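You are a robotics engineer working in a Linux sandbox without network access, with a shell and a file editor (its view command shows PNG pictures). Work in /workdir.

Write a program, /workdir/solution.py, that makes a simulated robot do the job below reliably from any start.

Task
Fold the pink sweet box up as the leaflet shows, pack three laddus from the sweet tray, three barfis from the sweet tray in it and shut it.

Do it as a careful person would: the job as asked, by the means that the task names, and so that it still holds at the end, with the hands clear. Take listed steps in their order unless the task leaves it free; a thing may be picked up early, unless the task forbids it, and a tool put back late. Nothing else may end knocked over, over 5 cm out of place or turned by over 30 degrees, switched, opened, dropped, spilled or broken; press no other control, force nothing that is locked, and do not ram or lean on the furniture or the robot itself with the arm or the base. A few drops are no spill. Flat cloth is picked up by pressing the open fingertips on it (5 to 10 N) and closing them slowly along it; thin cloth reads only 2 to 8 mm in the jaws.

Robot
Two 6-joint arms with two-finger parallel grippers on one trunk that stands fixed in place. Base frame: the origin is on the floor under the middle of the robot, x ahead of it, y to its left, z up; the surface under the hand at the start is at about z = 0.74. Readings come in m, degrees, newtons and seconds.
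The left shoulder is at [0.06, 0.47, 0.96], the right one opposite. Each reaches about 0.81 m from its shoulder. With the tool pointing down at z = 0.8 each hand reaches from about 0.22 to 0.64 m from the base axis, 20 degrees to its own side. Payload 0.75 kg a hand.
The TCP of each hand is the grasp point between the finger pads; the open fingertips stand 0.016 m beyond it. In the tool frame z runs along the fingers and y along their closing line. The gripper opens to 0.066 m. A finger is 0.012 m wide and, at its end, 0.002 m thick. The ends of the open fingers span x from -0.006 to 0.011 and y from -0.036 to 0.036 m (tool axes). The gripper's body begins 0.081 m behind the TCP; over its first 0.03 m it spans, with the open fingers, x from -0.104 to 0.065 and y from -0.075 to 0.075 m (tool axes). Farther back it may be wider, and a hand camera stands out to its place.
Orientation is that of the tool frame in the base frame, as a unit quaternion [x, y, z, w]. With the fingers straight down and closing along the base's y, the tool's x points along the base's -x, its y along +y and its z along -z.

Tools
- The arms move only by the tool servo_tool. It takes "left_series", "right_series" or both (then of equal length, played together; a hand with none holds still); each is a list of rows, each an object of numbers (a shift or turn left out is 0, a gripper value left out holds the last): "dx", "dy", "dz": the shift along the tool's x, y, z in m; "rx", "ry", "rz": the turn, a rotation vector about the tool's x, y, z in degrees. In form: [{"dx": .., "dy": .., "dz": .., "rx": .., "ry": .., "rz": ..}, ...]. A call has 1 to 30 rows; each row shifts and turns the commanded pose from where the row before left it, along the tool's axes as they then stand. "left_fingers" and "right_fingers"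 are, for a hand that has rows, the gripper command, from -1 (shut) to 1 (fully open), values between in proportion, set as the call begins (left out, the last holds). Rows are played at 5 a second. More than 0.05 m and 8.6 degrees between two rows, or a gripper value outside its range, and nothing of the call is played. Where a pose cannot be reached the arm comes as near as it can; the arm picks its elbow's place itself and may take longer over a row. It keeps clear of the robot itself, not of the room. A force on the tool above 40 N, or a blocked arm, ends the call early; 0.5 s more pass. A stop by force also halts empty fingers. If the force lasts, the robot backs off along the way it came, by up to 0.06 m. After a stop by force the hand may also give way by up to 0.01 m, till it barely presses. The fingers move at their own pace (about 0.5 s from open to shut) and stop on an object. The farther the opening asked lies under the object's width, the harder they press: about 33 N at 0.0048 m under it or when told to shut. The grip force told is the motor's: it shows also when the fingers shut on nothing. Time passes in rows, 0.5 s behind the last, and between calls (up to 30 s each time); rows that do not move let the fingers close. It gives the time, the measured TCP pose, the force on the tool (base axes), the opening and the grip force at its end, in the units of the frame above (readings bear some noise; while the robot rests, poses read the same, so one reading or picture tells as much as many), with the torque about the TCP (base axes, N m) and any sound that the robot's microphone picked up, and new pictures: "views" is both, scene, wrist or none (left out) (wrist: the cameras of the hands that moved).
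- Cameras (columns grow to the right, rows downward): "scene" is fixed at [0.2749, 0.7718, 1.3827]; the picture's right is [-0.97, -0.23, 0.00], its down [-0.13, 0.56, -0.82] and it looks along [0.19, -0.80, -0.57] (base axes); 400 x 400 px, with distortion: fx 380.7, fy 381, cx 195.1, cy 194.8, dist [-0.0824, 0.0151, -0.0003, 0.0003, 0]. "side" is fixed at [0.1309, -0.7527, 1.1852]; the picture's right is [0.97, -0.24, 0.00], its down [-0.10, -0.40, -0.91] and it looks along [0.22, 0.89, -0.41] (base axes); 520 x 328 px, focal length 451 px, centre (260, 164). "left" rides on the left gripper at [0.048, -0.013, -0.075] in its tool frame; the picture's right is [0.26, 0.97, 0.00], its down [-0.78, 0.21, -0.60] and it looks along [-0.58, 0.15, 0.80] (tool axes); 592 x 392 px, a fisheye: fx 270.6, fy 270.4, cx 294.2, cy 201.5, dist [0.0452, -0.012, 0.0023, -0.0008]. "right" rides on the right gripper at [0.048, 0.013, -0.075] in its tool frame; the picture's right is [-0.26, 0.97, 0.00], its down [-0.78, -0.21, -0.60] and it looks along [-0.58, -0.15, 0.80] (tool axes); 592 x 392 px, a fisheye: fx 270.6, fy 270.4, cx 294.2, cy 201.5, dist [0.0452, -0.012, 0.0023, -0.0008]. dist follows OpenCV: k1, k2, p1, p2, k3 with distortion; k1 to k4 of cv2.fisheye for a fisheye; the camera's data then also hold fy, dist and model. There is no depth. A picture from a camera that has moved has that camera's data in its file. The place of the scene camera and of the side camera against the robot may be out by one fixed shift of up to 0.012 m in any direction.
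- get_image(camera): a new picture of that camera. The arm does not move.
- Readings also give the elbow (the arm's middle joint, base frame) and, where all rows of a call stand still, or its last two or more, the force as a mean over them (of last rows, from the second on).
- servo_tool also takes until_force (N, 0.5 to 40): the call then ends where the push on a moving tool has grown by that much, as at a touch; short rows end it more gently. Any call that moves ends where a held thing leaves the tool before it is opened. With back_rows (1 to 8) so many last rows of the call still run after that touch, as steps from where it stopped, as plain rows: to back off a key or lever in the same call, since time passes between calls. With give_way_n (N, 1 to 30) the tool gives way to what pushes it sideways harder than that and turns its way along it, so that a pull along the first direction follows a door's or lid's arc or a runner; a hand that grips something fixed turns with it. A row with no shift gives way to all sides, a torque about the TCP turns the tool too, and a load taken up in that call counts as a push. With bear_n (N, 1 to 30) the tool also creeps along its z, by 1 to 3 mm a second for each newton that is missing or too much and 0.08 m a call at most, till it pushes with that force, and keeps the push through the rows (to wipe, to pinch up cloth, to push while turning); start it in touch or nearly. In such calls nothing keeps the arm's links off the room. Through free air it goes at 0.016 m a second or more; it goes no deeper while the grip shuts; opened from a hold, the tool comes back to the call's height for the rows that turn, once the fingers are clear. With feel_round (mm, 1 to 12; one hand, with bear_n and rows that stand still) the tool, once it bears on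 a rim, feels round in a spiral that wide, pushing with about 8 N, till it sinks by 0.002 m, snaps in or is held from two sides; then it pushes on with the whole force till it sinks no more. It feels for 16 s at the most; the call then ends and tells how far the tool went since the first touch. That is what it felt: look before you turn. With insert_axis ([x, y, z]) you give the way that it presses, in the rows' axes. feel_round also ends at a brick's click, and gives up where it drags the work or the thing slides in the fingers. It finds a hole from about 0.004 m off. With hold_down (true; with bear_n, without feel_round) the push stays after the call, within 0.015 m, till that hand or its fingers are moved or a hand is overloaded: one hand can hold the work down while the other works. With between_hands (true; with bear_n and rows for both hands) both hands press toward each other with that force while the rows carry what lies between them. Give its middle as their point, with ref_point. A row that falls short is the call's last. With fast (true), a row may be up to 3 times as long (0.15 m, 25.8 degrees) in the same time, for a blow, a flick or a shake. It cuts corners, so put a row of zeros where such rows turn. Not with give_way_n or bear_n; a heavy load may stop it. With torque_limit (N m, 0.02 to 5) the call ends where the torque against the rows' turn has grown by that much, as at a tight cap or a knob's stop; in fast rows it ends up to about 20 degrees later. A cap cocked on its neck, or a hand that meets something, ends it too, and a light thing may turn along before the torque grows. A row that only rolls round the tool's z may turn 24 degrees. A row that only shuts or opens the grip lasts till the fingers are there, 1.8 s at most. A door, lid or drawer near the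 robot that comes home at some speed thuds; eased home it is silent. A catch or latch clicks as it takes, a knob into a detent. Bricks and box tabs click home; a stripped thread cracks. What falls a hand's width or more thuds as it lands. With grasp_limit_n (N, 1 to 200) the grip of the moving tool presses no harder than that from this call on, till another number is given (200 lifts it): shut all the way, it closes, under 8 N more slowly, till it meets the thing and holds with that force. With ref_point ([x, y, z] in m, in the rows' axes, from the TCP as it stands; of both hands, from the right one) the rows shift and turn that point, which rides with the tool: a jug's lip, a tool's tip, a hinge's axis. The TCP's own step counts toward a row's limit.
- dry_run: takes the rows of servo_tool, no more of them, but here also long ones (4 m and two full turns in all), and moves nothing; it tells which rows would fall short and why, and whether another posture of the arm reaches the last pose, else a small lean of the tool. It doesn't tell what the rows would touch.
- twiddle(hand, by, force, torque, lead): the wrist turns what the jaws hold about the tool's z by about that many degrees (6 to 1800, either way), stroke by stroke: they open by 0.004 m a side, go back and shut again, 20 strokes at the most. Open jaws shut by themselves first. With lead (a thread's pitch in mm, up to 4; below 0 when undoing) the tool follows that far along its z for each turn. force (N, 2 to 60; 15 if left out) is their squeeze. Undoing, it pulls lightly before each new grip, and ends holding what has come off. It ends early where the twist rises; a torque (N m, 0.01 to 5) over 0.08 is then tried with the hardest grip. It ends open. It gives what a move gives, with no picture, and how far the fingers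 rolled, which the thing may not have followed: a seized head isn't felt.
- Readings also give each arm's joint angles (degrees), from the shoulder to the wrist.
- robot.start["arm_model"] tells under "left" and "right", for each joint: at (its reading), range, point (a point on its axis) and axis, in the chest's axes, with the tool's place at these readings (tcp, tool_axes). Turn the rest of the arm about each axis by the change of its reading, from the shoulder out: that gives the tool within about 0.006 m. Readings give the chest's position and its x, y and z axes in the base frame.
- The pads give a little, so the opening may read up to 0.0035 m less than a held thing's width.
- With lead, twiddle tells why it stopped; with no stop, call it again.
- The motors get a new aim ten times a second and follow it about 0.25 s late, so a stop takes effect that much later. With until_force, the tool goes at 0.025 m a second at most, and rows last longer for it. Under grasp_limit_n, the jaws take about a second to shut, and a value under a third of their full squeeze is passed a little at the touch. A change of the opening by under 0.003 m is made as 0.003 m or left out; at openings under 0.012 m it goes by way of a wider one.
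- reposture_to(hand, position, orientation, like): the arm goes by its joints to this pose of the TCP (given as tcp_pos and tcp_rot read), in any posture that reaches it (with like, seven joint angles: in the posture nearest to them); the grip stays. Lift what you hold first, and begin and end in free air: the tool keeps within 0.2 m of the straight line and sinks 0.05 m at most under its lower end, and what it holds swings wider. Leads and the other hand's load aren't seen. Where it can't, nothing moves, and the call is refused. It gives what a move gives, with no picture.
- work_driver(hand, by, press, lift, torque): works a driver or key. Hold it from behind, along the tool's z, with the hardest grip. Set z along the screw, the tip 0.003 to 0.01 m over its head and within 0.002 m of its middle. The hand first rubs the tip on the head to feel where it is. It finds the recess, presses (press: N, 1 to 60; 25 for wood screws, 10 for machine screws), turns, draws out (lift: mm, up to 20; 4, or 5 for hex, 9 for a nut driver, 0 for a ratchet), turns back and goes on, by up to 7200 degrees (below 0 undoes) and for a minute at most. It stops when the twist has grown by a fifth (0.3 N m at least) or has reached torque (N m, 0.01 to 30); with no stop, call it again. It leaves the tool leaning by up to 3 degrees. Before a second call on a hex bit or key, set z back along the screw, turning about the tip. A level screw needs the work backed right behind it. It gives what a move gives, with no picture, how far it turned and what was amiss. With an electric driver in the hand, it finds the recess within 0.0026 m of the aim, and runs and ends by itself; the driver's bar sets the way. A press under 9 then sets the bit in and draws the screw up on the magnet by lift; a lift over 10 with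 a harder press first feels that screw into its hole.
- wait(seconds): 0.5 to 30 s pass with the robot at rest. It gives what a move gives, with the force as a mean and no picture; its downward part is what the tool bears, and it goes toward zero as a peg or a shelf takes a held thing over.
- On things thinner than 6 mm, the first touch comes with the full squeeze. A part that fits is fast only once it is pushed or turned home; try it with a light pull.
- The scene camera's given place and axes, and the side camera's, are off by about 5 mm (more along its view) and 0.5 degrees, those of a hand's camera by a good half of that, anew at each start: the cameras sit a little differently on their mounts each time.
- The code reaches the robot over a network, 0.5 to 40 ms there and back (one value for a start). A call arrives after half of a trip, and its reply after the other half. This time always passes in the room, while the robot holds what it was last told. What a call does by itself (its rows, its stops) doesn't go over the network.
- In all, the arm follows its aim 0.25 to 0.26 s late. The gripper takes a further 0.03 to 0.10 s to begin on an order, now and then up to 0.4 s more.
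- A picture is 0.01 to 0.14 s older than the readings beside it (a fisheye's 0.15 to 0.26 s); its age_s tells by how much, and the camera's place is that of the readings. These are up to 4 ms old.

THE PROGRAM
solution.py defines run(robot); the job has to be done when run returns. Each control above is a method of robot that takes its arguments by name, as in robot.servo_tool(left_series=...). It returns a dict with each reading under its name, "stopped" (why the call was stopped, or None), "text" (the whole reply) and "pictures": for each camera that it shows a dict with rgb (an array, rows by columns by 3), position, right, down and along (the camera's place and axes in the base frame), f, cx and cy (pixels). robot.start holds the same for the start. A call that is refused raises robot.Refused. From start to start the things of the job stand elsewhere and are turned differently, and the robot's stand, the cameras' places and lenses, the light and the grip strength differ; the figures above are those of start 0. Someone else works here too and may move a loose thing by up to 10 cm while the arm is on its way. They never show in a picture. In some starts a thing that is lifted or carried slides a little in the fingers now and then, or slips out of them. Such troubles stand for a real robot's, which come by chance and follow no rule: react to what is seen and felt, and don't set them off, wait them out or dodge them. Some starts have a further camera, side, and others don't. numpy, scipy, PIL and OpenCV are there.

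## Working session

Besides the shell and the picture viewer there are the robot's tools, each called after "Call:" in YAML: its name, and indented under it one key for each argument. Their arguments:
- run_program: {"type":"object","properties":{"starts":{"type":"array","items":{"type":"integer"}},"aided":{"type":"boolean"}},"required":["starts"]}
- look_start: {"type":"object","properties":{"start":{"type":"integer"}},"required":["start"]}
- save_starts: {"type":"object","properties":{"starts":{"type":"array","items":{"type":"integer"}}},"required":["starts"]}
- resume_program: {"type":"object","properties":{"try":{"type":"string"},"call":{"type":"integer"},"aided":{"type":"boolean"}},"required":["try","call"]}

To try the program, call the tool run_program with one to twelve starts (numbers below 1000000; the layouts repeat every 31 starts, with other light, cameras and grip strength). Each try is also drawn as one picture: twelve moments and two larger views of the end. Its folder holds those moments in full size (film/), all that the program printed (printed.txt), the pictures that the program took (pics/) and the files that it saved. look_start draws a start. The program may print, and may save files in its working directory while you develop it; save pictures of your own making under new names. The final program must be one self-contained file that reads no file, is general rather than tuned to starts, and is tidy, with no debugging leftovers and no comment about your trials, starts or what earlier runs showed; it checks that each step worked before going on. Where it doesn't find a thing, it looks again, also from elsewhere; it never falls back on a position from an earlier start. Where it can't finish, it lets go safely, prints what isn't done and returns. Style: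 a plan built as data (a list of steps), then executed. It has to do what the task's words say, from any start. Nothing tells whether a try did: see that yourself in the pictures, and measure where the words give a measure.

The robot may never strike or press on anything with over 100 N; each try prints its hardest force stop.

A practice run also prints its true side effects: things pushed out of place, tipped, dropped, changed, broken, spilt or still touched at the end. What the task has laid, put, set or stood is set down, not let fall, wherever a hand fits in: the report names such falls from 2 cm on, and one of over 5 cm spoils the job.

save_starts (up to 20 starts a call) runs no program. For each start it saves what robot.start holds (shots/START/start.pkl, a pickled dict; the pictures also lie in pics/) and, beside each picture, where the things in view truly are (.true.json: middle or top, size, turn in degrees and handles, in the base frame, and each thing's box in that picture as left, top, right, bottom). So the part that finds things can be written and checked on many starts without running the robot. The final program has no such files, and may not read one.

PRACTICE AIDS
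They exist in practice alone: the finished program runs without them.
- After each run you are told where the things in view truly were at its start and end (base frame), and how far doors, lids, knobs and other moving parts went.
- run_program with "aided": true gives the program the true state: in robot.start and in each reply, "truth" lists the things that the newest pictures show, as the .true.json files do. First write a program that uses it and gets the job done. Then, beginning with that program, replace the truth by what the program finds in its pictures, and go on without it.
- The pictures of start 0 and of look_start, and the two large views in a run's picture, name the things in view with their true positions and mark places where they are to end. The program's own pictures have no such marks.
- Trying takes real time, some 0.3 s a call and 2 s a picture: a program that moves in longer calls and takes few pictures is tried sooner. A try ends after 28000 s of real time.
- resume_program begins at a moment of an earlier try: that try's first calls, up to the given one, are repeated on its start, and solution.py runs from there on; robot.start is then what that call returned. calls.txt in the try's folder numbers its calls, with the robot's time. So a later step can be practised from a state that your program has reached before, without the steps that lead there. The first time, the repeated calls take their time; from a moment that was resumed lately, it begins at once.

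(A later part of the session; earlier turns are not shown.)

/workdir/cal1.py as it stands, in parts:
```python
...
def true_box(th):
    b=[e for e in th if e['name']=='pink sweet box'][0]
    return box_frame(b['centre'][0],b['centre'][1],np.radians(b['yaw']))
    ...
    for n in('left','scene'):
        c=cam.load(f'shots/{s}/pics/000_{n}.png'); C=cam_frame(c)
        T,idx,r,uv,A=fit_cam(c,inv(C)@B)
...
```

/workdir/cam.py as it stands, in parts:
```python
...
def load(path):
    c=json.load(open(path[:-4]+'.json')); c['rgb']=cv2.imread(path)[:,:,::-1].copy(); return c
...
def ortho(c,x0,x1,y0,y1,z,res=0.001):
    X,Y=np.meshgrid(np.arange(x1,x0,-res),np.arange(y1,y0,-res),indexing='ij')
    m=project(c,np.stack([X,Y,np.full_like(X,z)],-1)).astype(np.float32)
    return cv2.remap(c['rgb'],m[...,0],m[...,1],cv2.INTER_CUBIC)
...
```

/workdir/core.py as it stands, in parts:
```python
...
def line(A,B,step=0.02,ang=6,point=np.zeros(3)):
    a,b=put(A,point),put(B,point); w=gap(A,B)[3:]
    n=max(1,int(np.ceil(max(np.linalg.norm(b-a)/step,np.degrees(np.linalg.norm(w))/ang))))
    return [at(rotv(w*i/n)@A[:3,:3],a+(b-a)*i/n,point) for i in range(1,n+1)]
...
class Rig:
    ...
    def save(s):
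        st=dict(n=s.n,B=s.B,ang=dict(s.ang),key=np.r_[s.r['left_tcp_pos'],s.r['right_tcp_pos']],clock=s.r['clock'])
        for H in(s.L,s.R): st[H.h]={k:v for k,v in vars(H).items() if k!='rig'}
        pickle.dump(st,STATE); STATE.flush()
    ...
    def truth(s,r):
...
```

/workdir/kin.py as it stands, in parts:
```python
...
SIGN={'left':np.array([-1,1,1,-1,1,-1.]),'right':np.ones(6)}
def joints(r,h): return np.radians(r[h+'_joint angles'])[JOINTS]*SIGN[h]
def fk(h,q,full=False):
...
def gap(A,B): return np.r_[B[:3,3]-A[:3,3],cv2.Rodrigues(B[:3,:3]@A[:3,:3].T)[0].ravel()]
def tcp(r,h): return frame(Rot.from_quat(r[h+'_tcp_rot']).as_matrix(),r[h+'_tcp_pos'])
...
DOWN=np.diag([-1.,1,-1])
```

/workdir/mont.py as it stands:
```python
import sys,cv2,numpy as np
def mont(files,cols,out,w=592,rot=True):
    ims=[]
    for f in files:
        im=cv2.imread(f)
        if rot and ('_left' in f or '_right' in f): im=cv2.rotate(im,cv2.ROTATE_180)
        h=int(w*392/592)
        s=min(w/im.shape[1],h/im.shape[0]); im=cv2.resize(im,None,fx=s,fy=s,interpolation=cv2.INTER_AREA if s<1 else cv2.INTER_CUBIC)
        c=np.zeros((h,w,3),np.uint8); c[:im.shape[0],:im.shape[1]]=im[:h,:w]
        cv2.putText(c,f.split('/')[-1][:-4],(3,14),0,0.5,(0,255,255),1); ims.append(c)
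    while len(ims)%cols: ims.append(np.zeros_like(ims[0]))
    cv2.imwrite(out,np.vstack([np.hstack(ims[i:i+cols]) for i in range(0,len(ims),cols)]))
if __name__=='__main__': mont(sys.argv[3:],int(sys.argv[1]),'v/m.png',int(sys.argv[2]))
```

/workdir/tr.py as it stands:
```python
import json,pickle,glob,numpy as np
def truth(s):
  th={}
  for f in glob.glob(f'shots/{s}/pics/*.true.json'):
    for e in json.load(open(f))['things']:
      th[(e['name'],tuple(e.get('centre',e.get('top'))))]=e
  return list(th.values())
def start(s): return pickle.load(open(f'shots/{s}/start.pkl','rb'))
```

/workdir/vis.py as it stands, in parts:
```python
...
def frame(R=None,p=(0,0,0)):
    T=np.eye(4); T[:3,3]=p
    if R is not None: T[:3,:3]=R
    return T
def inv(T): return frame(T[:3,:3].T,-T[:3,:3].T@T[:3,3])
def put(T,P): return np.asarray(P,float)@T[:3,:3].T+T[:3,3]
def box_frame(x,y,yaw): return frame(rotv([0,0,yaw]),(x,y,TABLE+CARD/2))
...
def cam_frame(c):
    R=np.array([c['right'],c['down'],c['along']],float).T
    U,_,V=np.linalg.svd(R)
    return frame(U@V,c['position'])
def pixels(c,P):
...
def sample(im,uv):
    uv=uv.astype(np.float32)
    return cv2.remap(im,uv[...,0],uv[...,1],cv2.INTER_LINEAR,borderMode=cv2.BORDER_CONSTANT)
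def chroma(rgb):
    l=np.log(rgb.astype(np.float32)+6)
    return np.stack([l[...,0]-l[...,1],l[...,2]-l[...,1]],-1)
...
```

Call:
resume_program:
  try: "045_start0"
  call: 222
  aided: true

```text
start 0: the program ran to its end; ended at 610 s after 40 calls; force stops 0; side effects: none; picture: runs/048_start0/film.png
truly, at the start (base frame, m): pink sweet box middle [0.381, 0.105, 0.741], turned -58.0 degrees; laddu middle [0.314, -0.228, 0.76], turned -97.0 degrees; pink sweet box inside top [0.383, 0.106, 0.743], turned -58.0 degrees; laddu middle [0.464, -0.22, 0.76], turned -177.0 degrees; laddu middle [0.389, -0.224, 0.76], turned -137.0 degrees; barfi middle [0.46, -0.144, 0.754], turned 89.0 degrees; barfi middle [0.385, -0.148, 0.754], turned 94.0 degrees; barfi middle [0.31, -0.152, 0.754], turned 99.0 degrees; sweet tray middle [0.387, -0.186, 0.747], turned 93.0 degrees; pink sweet box front wall middle [0.304, 0.056, 0.741], turned to -0.0 degrees (shut 90.0, open 0.0); pink sweet box wall top middle [0.282, 0.043, 0.741], turned to -0.0 degrees (shut 90.0, open 0.0); pink sweet box inner wall middle [0.26, 0.029, 0.741], turned to 0.0 degrees (shut 90.0, open 0.0); pink sweet box left front ear middle [0.241, 0.152, 0.741], turned to -0.0 degrees (shut 90.0, open 0.0); pink sweet box left side middle [0.321, 0.202, 0.741], turned to 0.0 degrees (shut 90.0, open 0.0); pink sweet box right front ear middle [0.362, -0.041, 0.741], turned to -0.0 degrees (shut 90.0, open 0.0); pink sweet box right side middle [0.442, 0.008, 0.741], turned to 0.0 degrees (shut 90.0, open 0.0)
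truly, at the end (base frame, m): pink sweet box middle [0.337, 0.043, 0.741], turned 7.0 degrees; laddu middle [0.314, -0.228, 0.76], turned -97.0 degrees; pink sweet box inside top [0.337, 0.045, 0.743], turned 7.0 degrees; laddu middle [0.464, -0.22, 0.76], turned -177.0 degrees; laddu middle [0.389, -0.224, 0.76], turned -137.0 degrees; barfi middle [0.46, -0.144, 0.754], turned 89.0 degrees; barfi middle [0.385, -0.148, 0.754], turned 94.0 degrees; barfi middle [0.31, -0.152, 0.754], turned 99.0 degrees; pink sweet box wall top middle [0.345, -0.023, 0.787], turned to 77.9 degrees (shut 90.0, open 0.0); pink sweet box front wall middle [0.345, -0.026, 0.764], turned to 89.5 degrees (shut 90.0, open 0.0); pink sweet box inner wall middle [0.344, -0.019, 0.766], turned to 101.0 degrees (shut 90.0, open 0.0); pink sweet box lid flap middle [0.344, -0.014, 0.764], turned to 85.0 degrees (shut 90.0, open 0.0); pink sweet box left front ear middle [0.282, -0.03, 0.764], turned to 89.6 degrees (shut 90.0, open 0.0); pink sweet box lid middle [0.336, 0.05, 0.784], turned to 94.6 degrees (shut 90.0, open 0.0); pink sweet box back wall middle [0.329, 0.113, 0.764], turned to 87.4 degrees (shut 90.0, open 0.0); pink sweet box right back ear middle [0.395, 0.116, 0.764], turned to 89.6 degrees (shut 90.0, open 0.0)
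truly, parts that move: pink sweet box front wall turns from 90 (shut) to 0 (open) degrees: -0 at the start, -0 to 89.6 on the way, 89.5 at the end; pink sweet box wall top turns from 90 (shut) to 0 (open) degrees: -0 at the start, -0 to 78.1 on the way, 77.9 at the end; pink sweet box inner wall turns from 90 (shut) to 0 (open) degrees: 0 at the start, 0 to 102.3 on the way, 101 at the end; pink sweet box left front ear turns from 90 (shut) to 0 (open) degrees: -0 at the start, -0 to 89.6 on the way, 89.6 at the end; pink sweet box left side turns from 90 (shut) to 0 (open) degrees: 0 at the start, 0 to 88.6 on the way, 88.6 at the end; pink sweet box right front ear turns from 90 (shut) to 0 (open) degrees: -0 at the start, -0 to -0 on the way, -0 at the end; pink sweet box right side turns from 90 (shut) to 0 (open) degrees: 0 at the start, 0 to 88.6 on the way, 88.6 at the end; pink sweet box left lid wing turns from 90 (shut) to 0 (open) degrees: 172 at the start, 103.4 to 172 on the way, 103.4 at the end
```

```bash
cd /workdir; sed -i 's/| down /| [a-z]* down e/' lg; cut -c1-190 $(./last)/log.txt | sed 's/,74[12],/,/; s/\[.*//' | grep -v "rise\|park\|grip"
```

```text
resumed 222 486.1 486.1 
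223 r crease over e-0.4,0.3,1.0|0.5 F-5,-4,-1 o49.6 0.0 318,85,744,-85,tilt2 wingL=172 tuck=42 lid=48 back=37 wingR=104 
224 r crease down e-1.4,-0.4,0.6|0.2 F-4,-3,-0 o49.6 0.1 319,85,744,-84,tilt2  
225 r crease 100 e5.0,-2.6,-7.0|0.4 F4,1,3 o49.6 0.1 319,84,747,-84,tilt4 tuck=105 lid=52 
226 r crease back e-1.2,2.2,0.5|0.2 F-5,-3,-1 o49.6 0.2 319,84,746,-84,tilt4 tuck=55 
227 r let go e-0.5,2.1,1.1|0.1 F-3,-1,-0 o59.6 0.0 319,84,746,-84,tilt4 lid=50 
228 r draw back e-0.6,2.8,-3.0|0.3 F4,5,0 o59.6 0.0 319,83,746,-84,tilt4  
229 l let go e0.6,-1.6,-1.7|0.4 F-1,-0,2 o59.6 0.1 319,83,-84 wingL=104 lid=42 
230 l draw back e0.0,-0.8,-0.5|0.3 F3,-0,-2 o59.6 0.0 319,83,-84  
232    look side 319,83,-84  
237 l shift e-1.1,-2.1,3.0|0.5 F-3,5,-0 o8.1 33.2 336,49,744,6,tilt1  
238 l let go e-0.7,-1.8,3.2|0.3 F-3,3,1 o35.2 0.1 337,49,6  
242    look side 337,49,6  
243 r stop over e2.0,-0.2,-0.5|0.2 F-2,-3,1 o59.6 0.0 337,49,6  
244 r stop e1.3,0.2,-0.5|0.4 F-1,-3,1 o59.6 0.2 336,50,6  
245 l shut over e-1.2,-2.0,-0.2|1.0 F0,-0,1 o64.4 0.0 336,51,6  
246 l shut near e0.8,-0.7,-0.1|0.7 F-2,2,1 o64.4 0.0 336,51,6  
247 l shut 116 e-3.0,-2.7,0.5|0.4 F-2,2,1 o64.4 0.0 336,51,6 lid=51 back=69 bearR=88 bearL=88 
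248 l shut 150 e-0.6,0.0,0.4|0.3 F-0,2,-2 o64.4 0.1 338,50,6 back=90 lid=58 bearR=90 bearL=90 
249 r tuck near e1.1,-1.3,-0.8|0.4 F-1,-2,0 o49.6 0.1 338,46,6 tuck=57 back=86 lid=61 
250 r tuck push e-7.8,6.5,1.0|0.4 F-2,-6,1 o49.6 0.0 l tuck push e-1.5,-4.1,4.3|0.7 F0,3,0 o64.4 0.0 337,41,6 tuck=128 lid=63 back=82 
251 r tuck down e-12.5,9.4,1.6|1.4 F-0,-1,-0 o49.6 0.0 l tuck down e-1.6,-6.6,6.5|0.9 F-2,6,7 o64.8 1.9 337,41,6 tuck=134 lid=69 back=85 
252 r tuck down e-10.9,9.1,2.6|1.3 F-1,-4,1 o49.6 0.1 l tuck down e-1.2,-6.6,6.5|1.2 F-2,4,6 o64.8 2.4 338,41,6 lid=76 
253 r tuck off e-1.3,1.8,-0.4|0.5 F3,3,-2 o49.6 0.0 l tuck off e-1.5,-2.0,1.8|0.8 F-1,-0,4 o64.8 1.3 337,43,7 tuck=91 lid=79 
254 l home e-1.7,0.8,-2.5|0.6 F-1,-1,6 o65.1 2.4 337,43,7 back=87 tuck=86 lid=94 
255 wait 5 337,43,7 
256 l ease e0.9,-1.7,2.8|0.8 F0,-0,-1 o64.4 0.1 337,43,7  
258    look right 337,43,7  
259 wait 20 337,43,7 
260    look right 337,43,7  
261 wait 30 337,43,7 
262    look right 337,43,7  
```

```bash
cd /workdir
python3 mont.py 3 450 $(ls $(./last)/pics/*.png | tail -14 | awk 'NR==1||NR==3||NR==7||NR==9||NR==11||NR==14')
```

```text
(no output)
```

View /workdir/v/m.png

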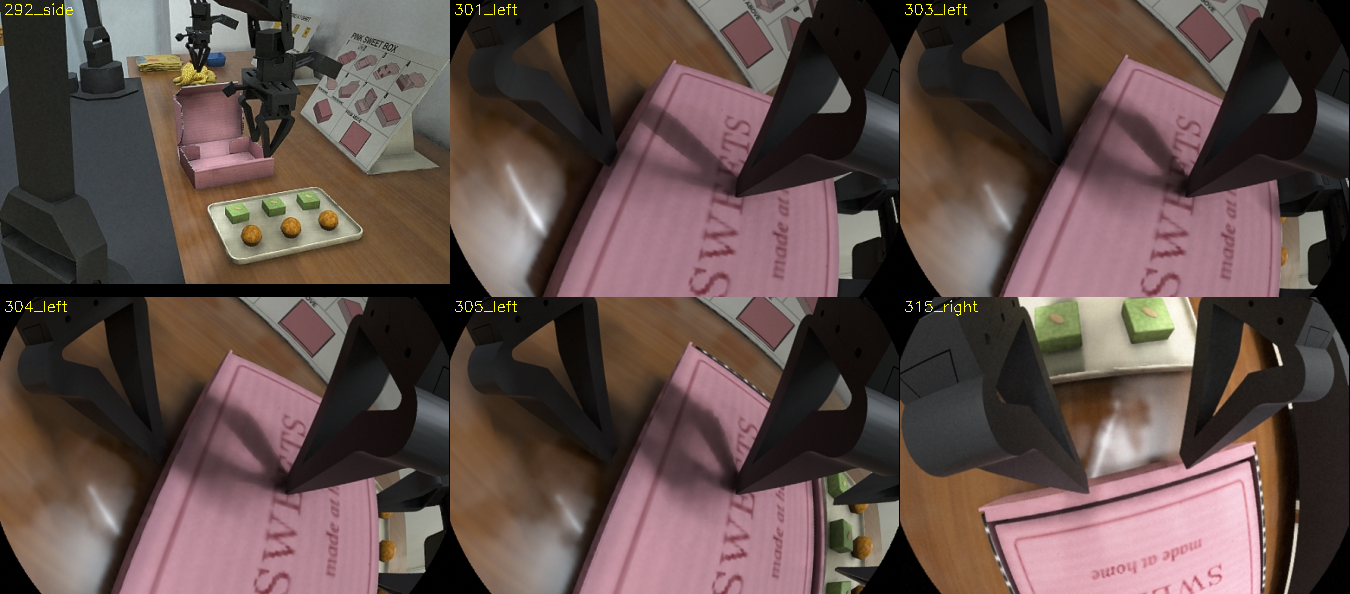

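```bash
cd /workdir; mkdir -p exp; cp ops.py core.py exp/
cat > o2.py <<'E'
import cam,cv2,numpy as np
ims=[]
for s in range(31):
    c=cam.load(f'shots/{s}/pics/000_scene.png'); im=cam.ortho(c,.10,.78,-.50,.66,.74,.004)
    im=np.uint8(255*np.clip(im/np.percentile(im,97),0,1)**.8).copy()
    px=lambda x,y:(int((.66-y)/.004),int((.78-x)/.004))
    cv2.line(im,px(.1,-.08),px(.78,-.08),(0,255,255),1); cv2.circle(im,px(.38,.16),60,(0,255,0),1)
    cv2.putText(im,str(s),(3,14),0,.5,(255,255,0),1); ims.append(im)
while len(ims)%6: ims.append(ims[0]*0)
cam.save('v/m.png',np.vstack([np.hstack(ims[i:i+6]) for i in range(0,len(ims),6)]))
E
python3 o2.py
```

```text
(no output)
```

View /workdir/v/m.png

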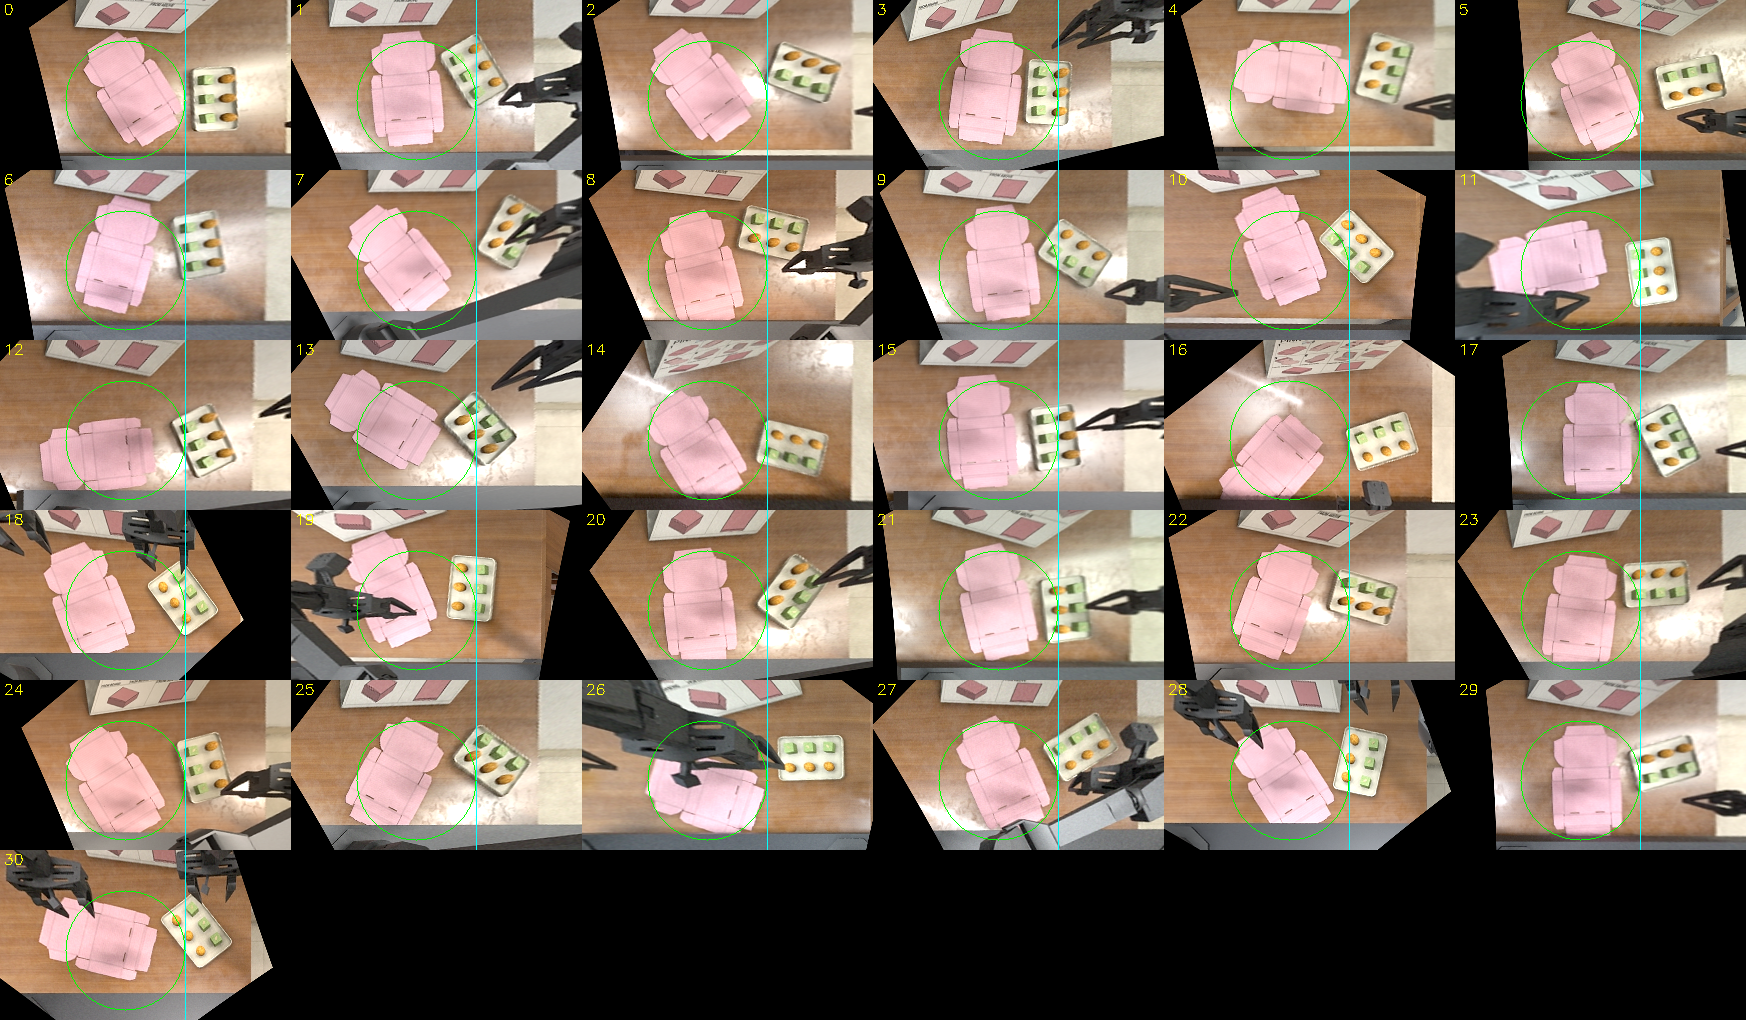

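```bash
cd /workdir; cat > c1.py <<'E'
from cal1 import *
import os
np.set_printoptions(suppress=True,precision=2,linewidth=200)
rows={}
for s in range(31):
    th=truth(s); B=true_box(th)
    for n in('scene','left','right','side'):
        f=f'shots/{s}/pics/000_{n}.png'
        if not os.path.exists(f): continue
        c=cam.load(f); Ci=inv(cam_frame(c)); im=cv2.GaussianBlur(c['rgb'].astype(np.float32),(0,0),.8)
        def col(P):
            x=sample(im,pixels(c,put(Ci,P))[None])[0]; return x[x.sum(1)>130]
        g=np.array([(x,y,0) for x in np.linspace(-.06,.06,9) for y in np.linspace(-.1,.2,15)])
        a=col(put(B,g)); a=a[chroma(a)[:,0]>.12]
        t=col(put(B,np.array([(x,y,0) for x in(-.19,-.17,.17,.19) for y in np.linspace(-.1,.2,15)])))
        if len(a)>30 and len(t)>10: rows.setdefault(n,[]).append(np.r_[np.median(chroma(a),0),np.median(a.sum(1)),np.median(chroma(t),0),np.median(t.sum(1)),(c['rgb'].max(-1)>253).mean()])
        if n in('scene','side'):
          for k in('laddu','barfi'):
            P=[np.array(e['centre'])+[dx,dy,.006] for e in th if e['name']==k for dx in(-.008,0,.008) for dy in(-.008,0,.008)]
            x=col(np.array(P)) if P else []
            if len(x): rows.setdefault(k,[]).append(np.r_[np.median(chroma(x),0),np.median(x.sum(1))])
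for k,v in rows.items(): print(k,len(v)); print(np.percentile(v,[0,10,50,90,100],0))
print([ (e['name'],e.get('size')) for e in truth(0) if 'box' not in e['name']][:9])
print({k:(type(v).__name__) for k,v in start(0)['pictures']['left'].items()})
E
python3 c1.py
```

```text
scene 31
[[  0.22  -0.03 369.91  -0.06  -0.46 205.28   0.  ]
 [  0.25   0.01 415.51   0.21  -0.36 227.55   0.  ]
 [  0.28   0.05 469.08   0.29  -0.27 275.95   0.  ]
 [  0.31   0.08 532.57   0.35  -0.17 329.98   0.  ]
 [  0.36   0.11 606.35   0.4    0.02 389.96   0.01]]
laddu 62
[[  0.14  -1.11 168.28]
 [  0.28  -1.04 199.22]
 [  0.37  -0.9  287.  ]
 [  0.42  -0.55 354.85]
 [  0.48  -0.23 469.76]]
barfi 62
[[ -0.2   -0.63 152.14]
 [ -0.16  -0.6  191.39]
 [ -0.12  -0.48 310.24]
 [ -0.05  -0.31 410.14]
 [  0.03  -0.24 493.3 ]]
left 31
[[  0.14  -0.   406.7    0.19  -0.45 203.55   0.  ]
 [  0.21   0.01 428.59   0.28  -0.43 226.5    0.  ]
 [  0.27   0.05 513.13   0.32  -0.36 282.96   0.  ]
 [  0.32   0.1  624.73   0.38  -0.3  342.89   0.06]
 [  0.37   0.13 702.82   0.44  -0.22 439.45   0.19]]
right 25
[[  0.21  -0.06 371.96   0.01  -0.5  187.12   0.  ]
 [  0.24   0.01 382.24   0.05  -0.47 209.53   0.  ]
 [  0.28   0.05 442.39   0.31  -0.35 271.68   0.  ]
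 [  0.33   0.08 568.66   0.36  -0.15 364.63   0.01]
 [  0.4    0.11 595.79   0.42  -0.12 473.52   0.03]]
side 31
[[  0.18   0.   373.7    0.11  -0.33 210.58   0.  ]
 [  0.24   0.01 398.04   0.14  -0.3  256.2    0.  ]
 [  0.28   0.04 444.93   0.23  -0.19 315.43   0.  ]
 [  0.33   0.09 537.89   0.31  -0.12 426.74   0.01]
 [  0.38   0.1  657.34   0.31  -0.08 463.28   0.03]]
[('laddu', [0.036, 0.036, 0.033]), ('laddu', [0.036, 0.036, 0.033]), ('laddu', [0.036, 0.036, 0.033]), ('barfi', [0.036, 0.036, 0.02]), ('barfi', [0.036, 0.036, 0.02]), ('barfi', [0.036, 0.036, 0.02]), ('sweet tray', [0.17, 0.25, 0.014])]
{'position': 'ndarray', 'right': 'ndarray', 'down': 'ndarray', 'along': 'ndarray', 'f': 'float', 'cx': 'float', 'cy': 'float', 'fy': 'float', 'dist': 'ndarray', 'model': 'str', 'age_s': 'float', 'rgb': 'ndarray'}
```

```bash
cd /workdir; python3 - <<'E'
from kin import *
import tr,cv2
np.set_printoptions(suppress=True,precision=3,linewidth=200)
E=[];Z=[];P=[]
for s in range(31):
    r=tr.start(s)
    for h in SIGN:
        T=tcp(r,h); E.append(np.r_[np.abs(gap(fk(h,joints(r,h)),T))[:3].max()*1e3,np.degrees(np.linalg.norm(gap(frame(DOWN),T)[3:]))]); P.append(np.abs(T[:3,3]))
    Z.append([e['centre'][2] for e in tr.truth(s) if e['name']=='pink sweet box'][0])
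print(np.max(E,0),set(Z),np.min(P,0),np.max(P,0))
D=[]
for s in range(31):
    th=tr.truth(s); t=[e for e in th if e['name']=='sweet tray'][0]; T=inv(box_frame(*t['centre'][:2],np.radians(t['yaw'])))
    for e in th:
        if e['name'] in('laddu','barfi'):
            p=put(T,e['centre']); D.append(np.r_[abs(p[0]),min(abs(p[1]),abs(abs(p[1])-.075)),e['centre'][2],e['size'],abs((e['yaw']-t['yaw']+45)%90-45)*(e['name']=='barfi'),t['size']])
print(np.min(D,0),np.max(D,0))
a=cv2.imread('shots/3/pics/000_left.png'); b=cv2.imread('shots/1/pics/000_right.png')
cv2.imwrite('v/m.png',np.hstack([cv2.resize(x,None,fx=1.5,fy=1.5,interpolation=cv2.INTER_CUBIC) for x in(a,b)]))
E
```

```text
[0.728 1.134] {0.741} [0.26  0.027 0.975] [0.474 0.409 1.073]Traceback (most recent call last):
  File "<stdin>", line 13, in <module>
IndexError: list index out of range
```

View /workdir/v/m.png

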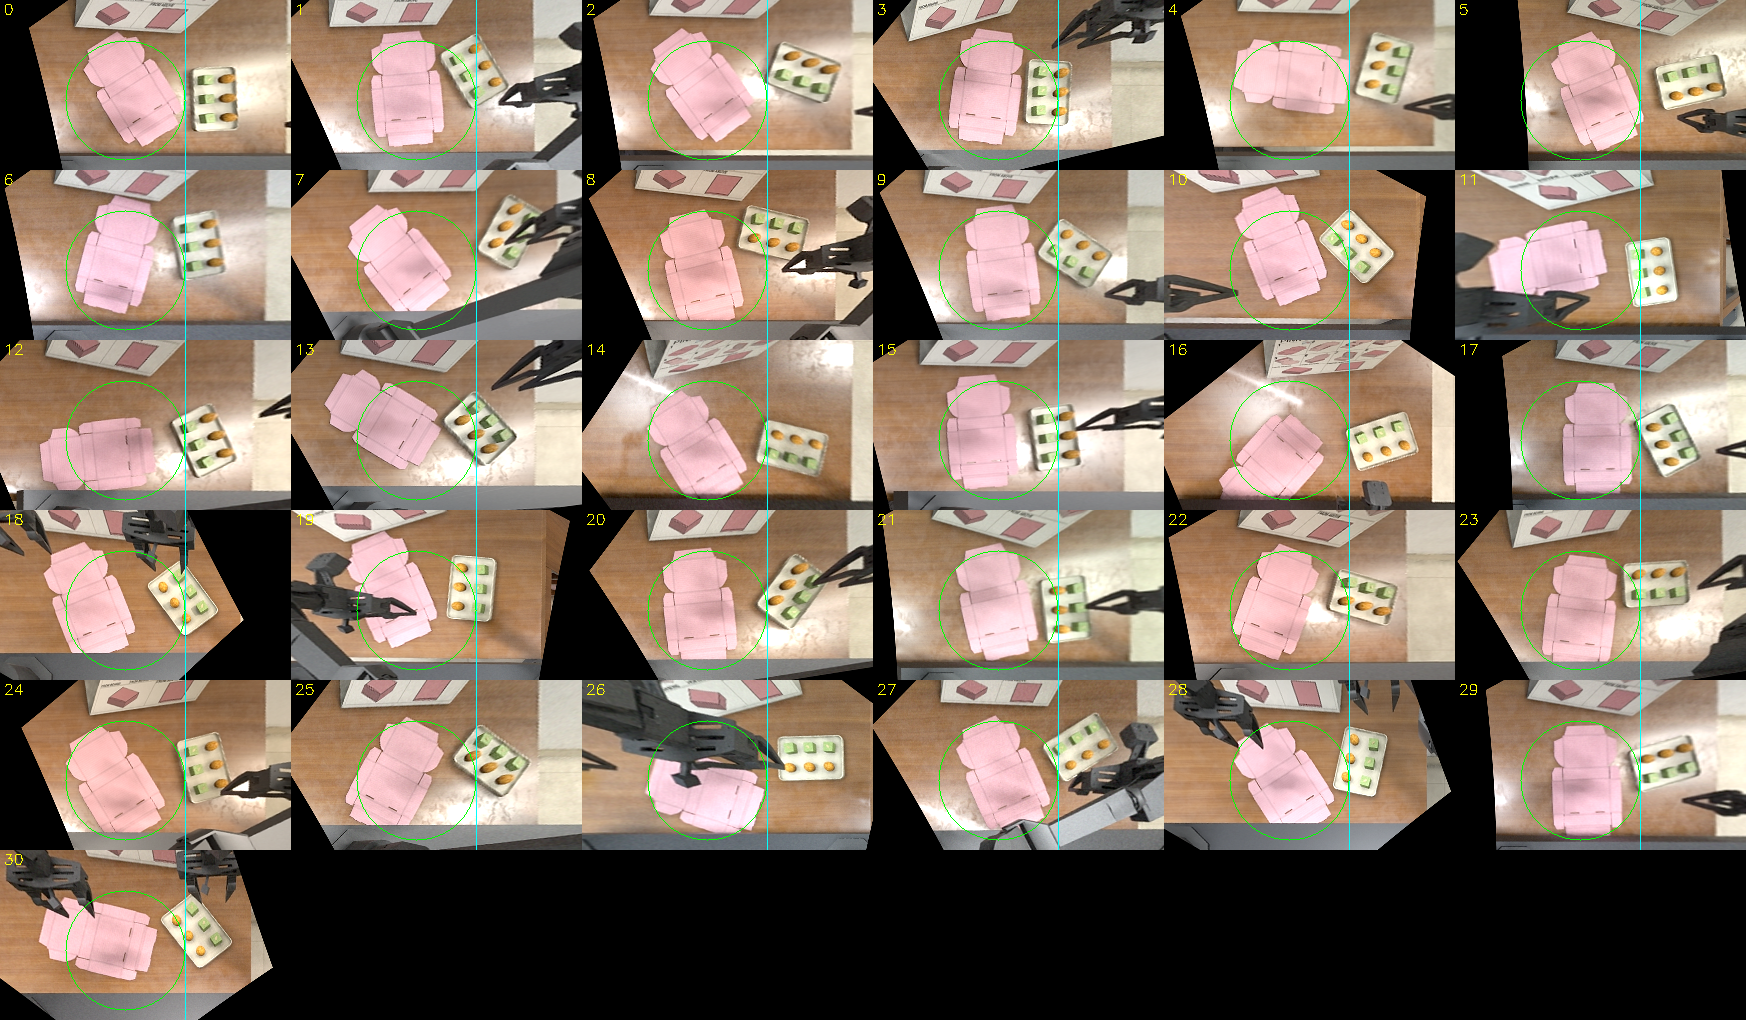

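```bash
cd /workdir; ls; wc -l *.py
```

```text
__pycache__
body.py
c1.py
cal1.py
cal2.py
cam.py
core.py
d1.py
d2.py
d3.py
d4.py
d5.py
dry.py
ex.py
exp
fin1.py
fin2.py
flex.py
gen1.py
go
id1.py
id2.py
jl.py
kin.py
kp1.py
kp2.py
last
lay.py
lg
log.txt
mont.py
o1.py
o2.py
old
ops.py
pics
pl2.py
plat.py
plot.py
raw.pkl
runs
shots
solution.py
start0
state.pkl
tr.py
v
vis.py
zoom.py
    9 body.py
   24 c1.py
   77 cal1.py
   48 cal2.py
   30 cam.py
  132 core.py
    8 d1.py
    4 d2.py
   20 d3.py
   21 d4.py
    4 d5.py
   87 dry.py
   34 ex.py
   19 fin1.py
   19 fin2.py
   15 flex.py
   18 gen1.py
   18 id1.py
   20 id2.py
   13 jl.py
   48 kin.py
   18 kp1.py
   18 kp2.py
   21 lay.py
   13 mont.py
   14 o1.py
   10 o2.py
  288 ops.py
   14 pl2.py
   16 plat.py
   12 plot.py
    6 solution.py
    8 tr.py
   92 vis.py
    8 zoom.py
 1206 total
```

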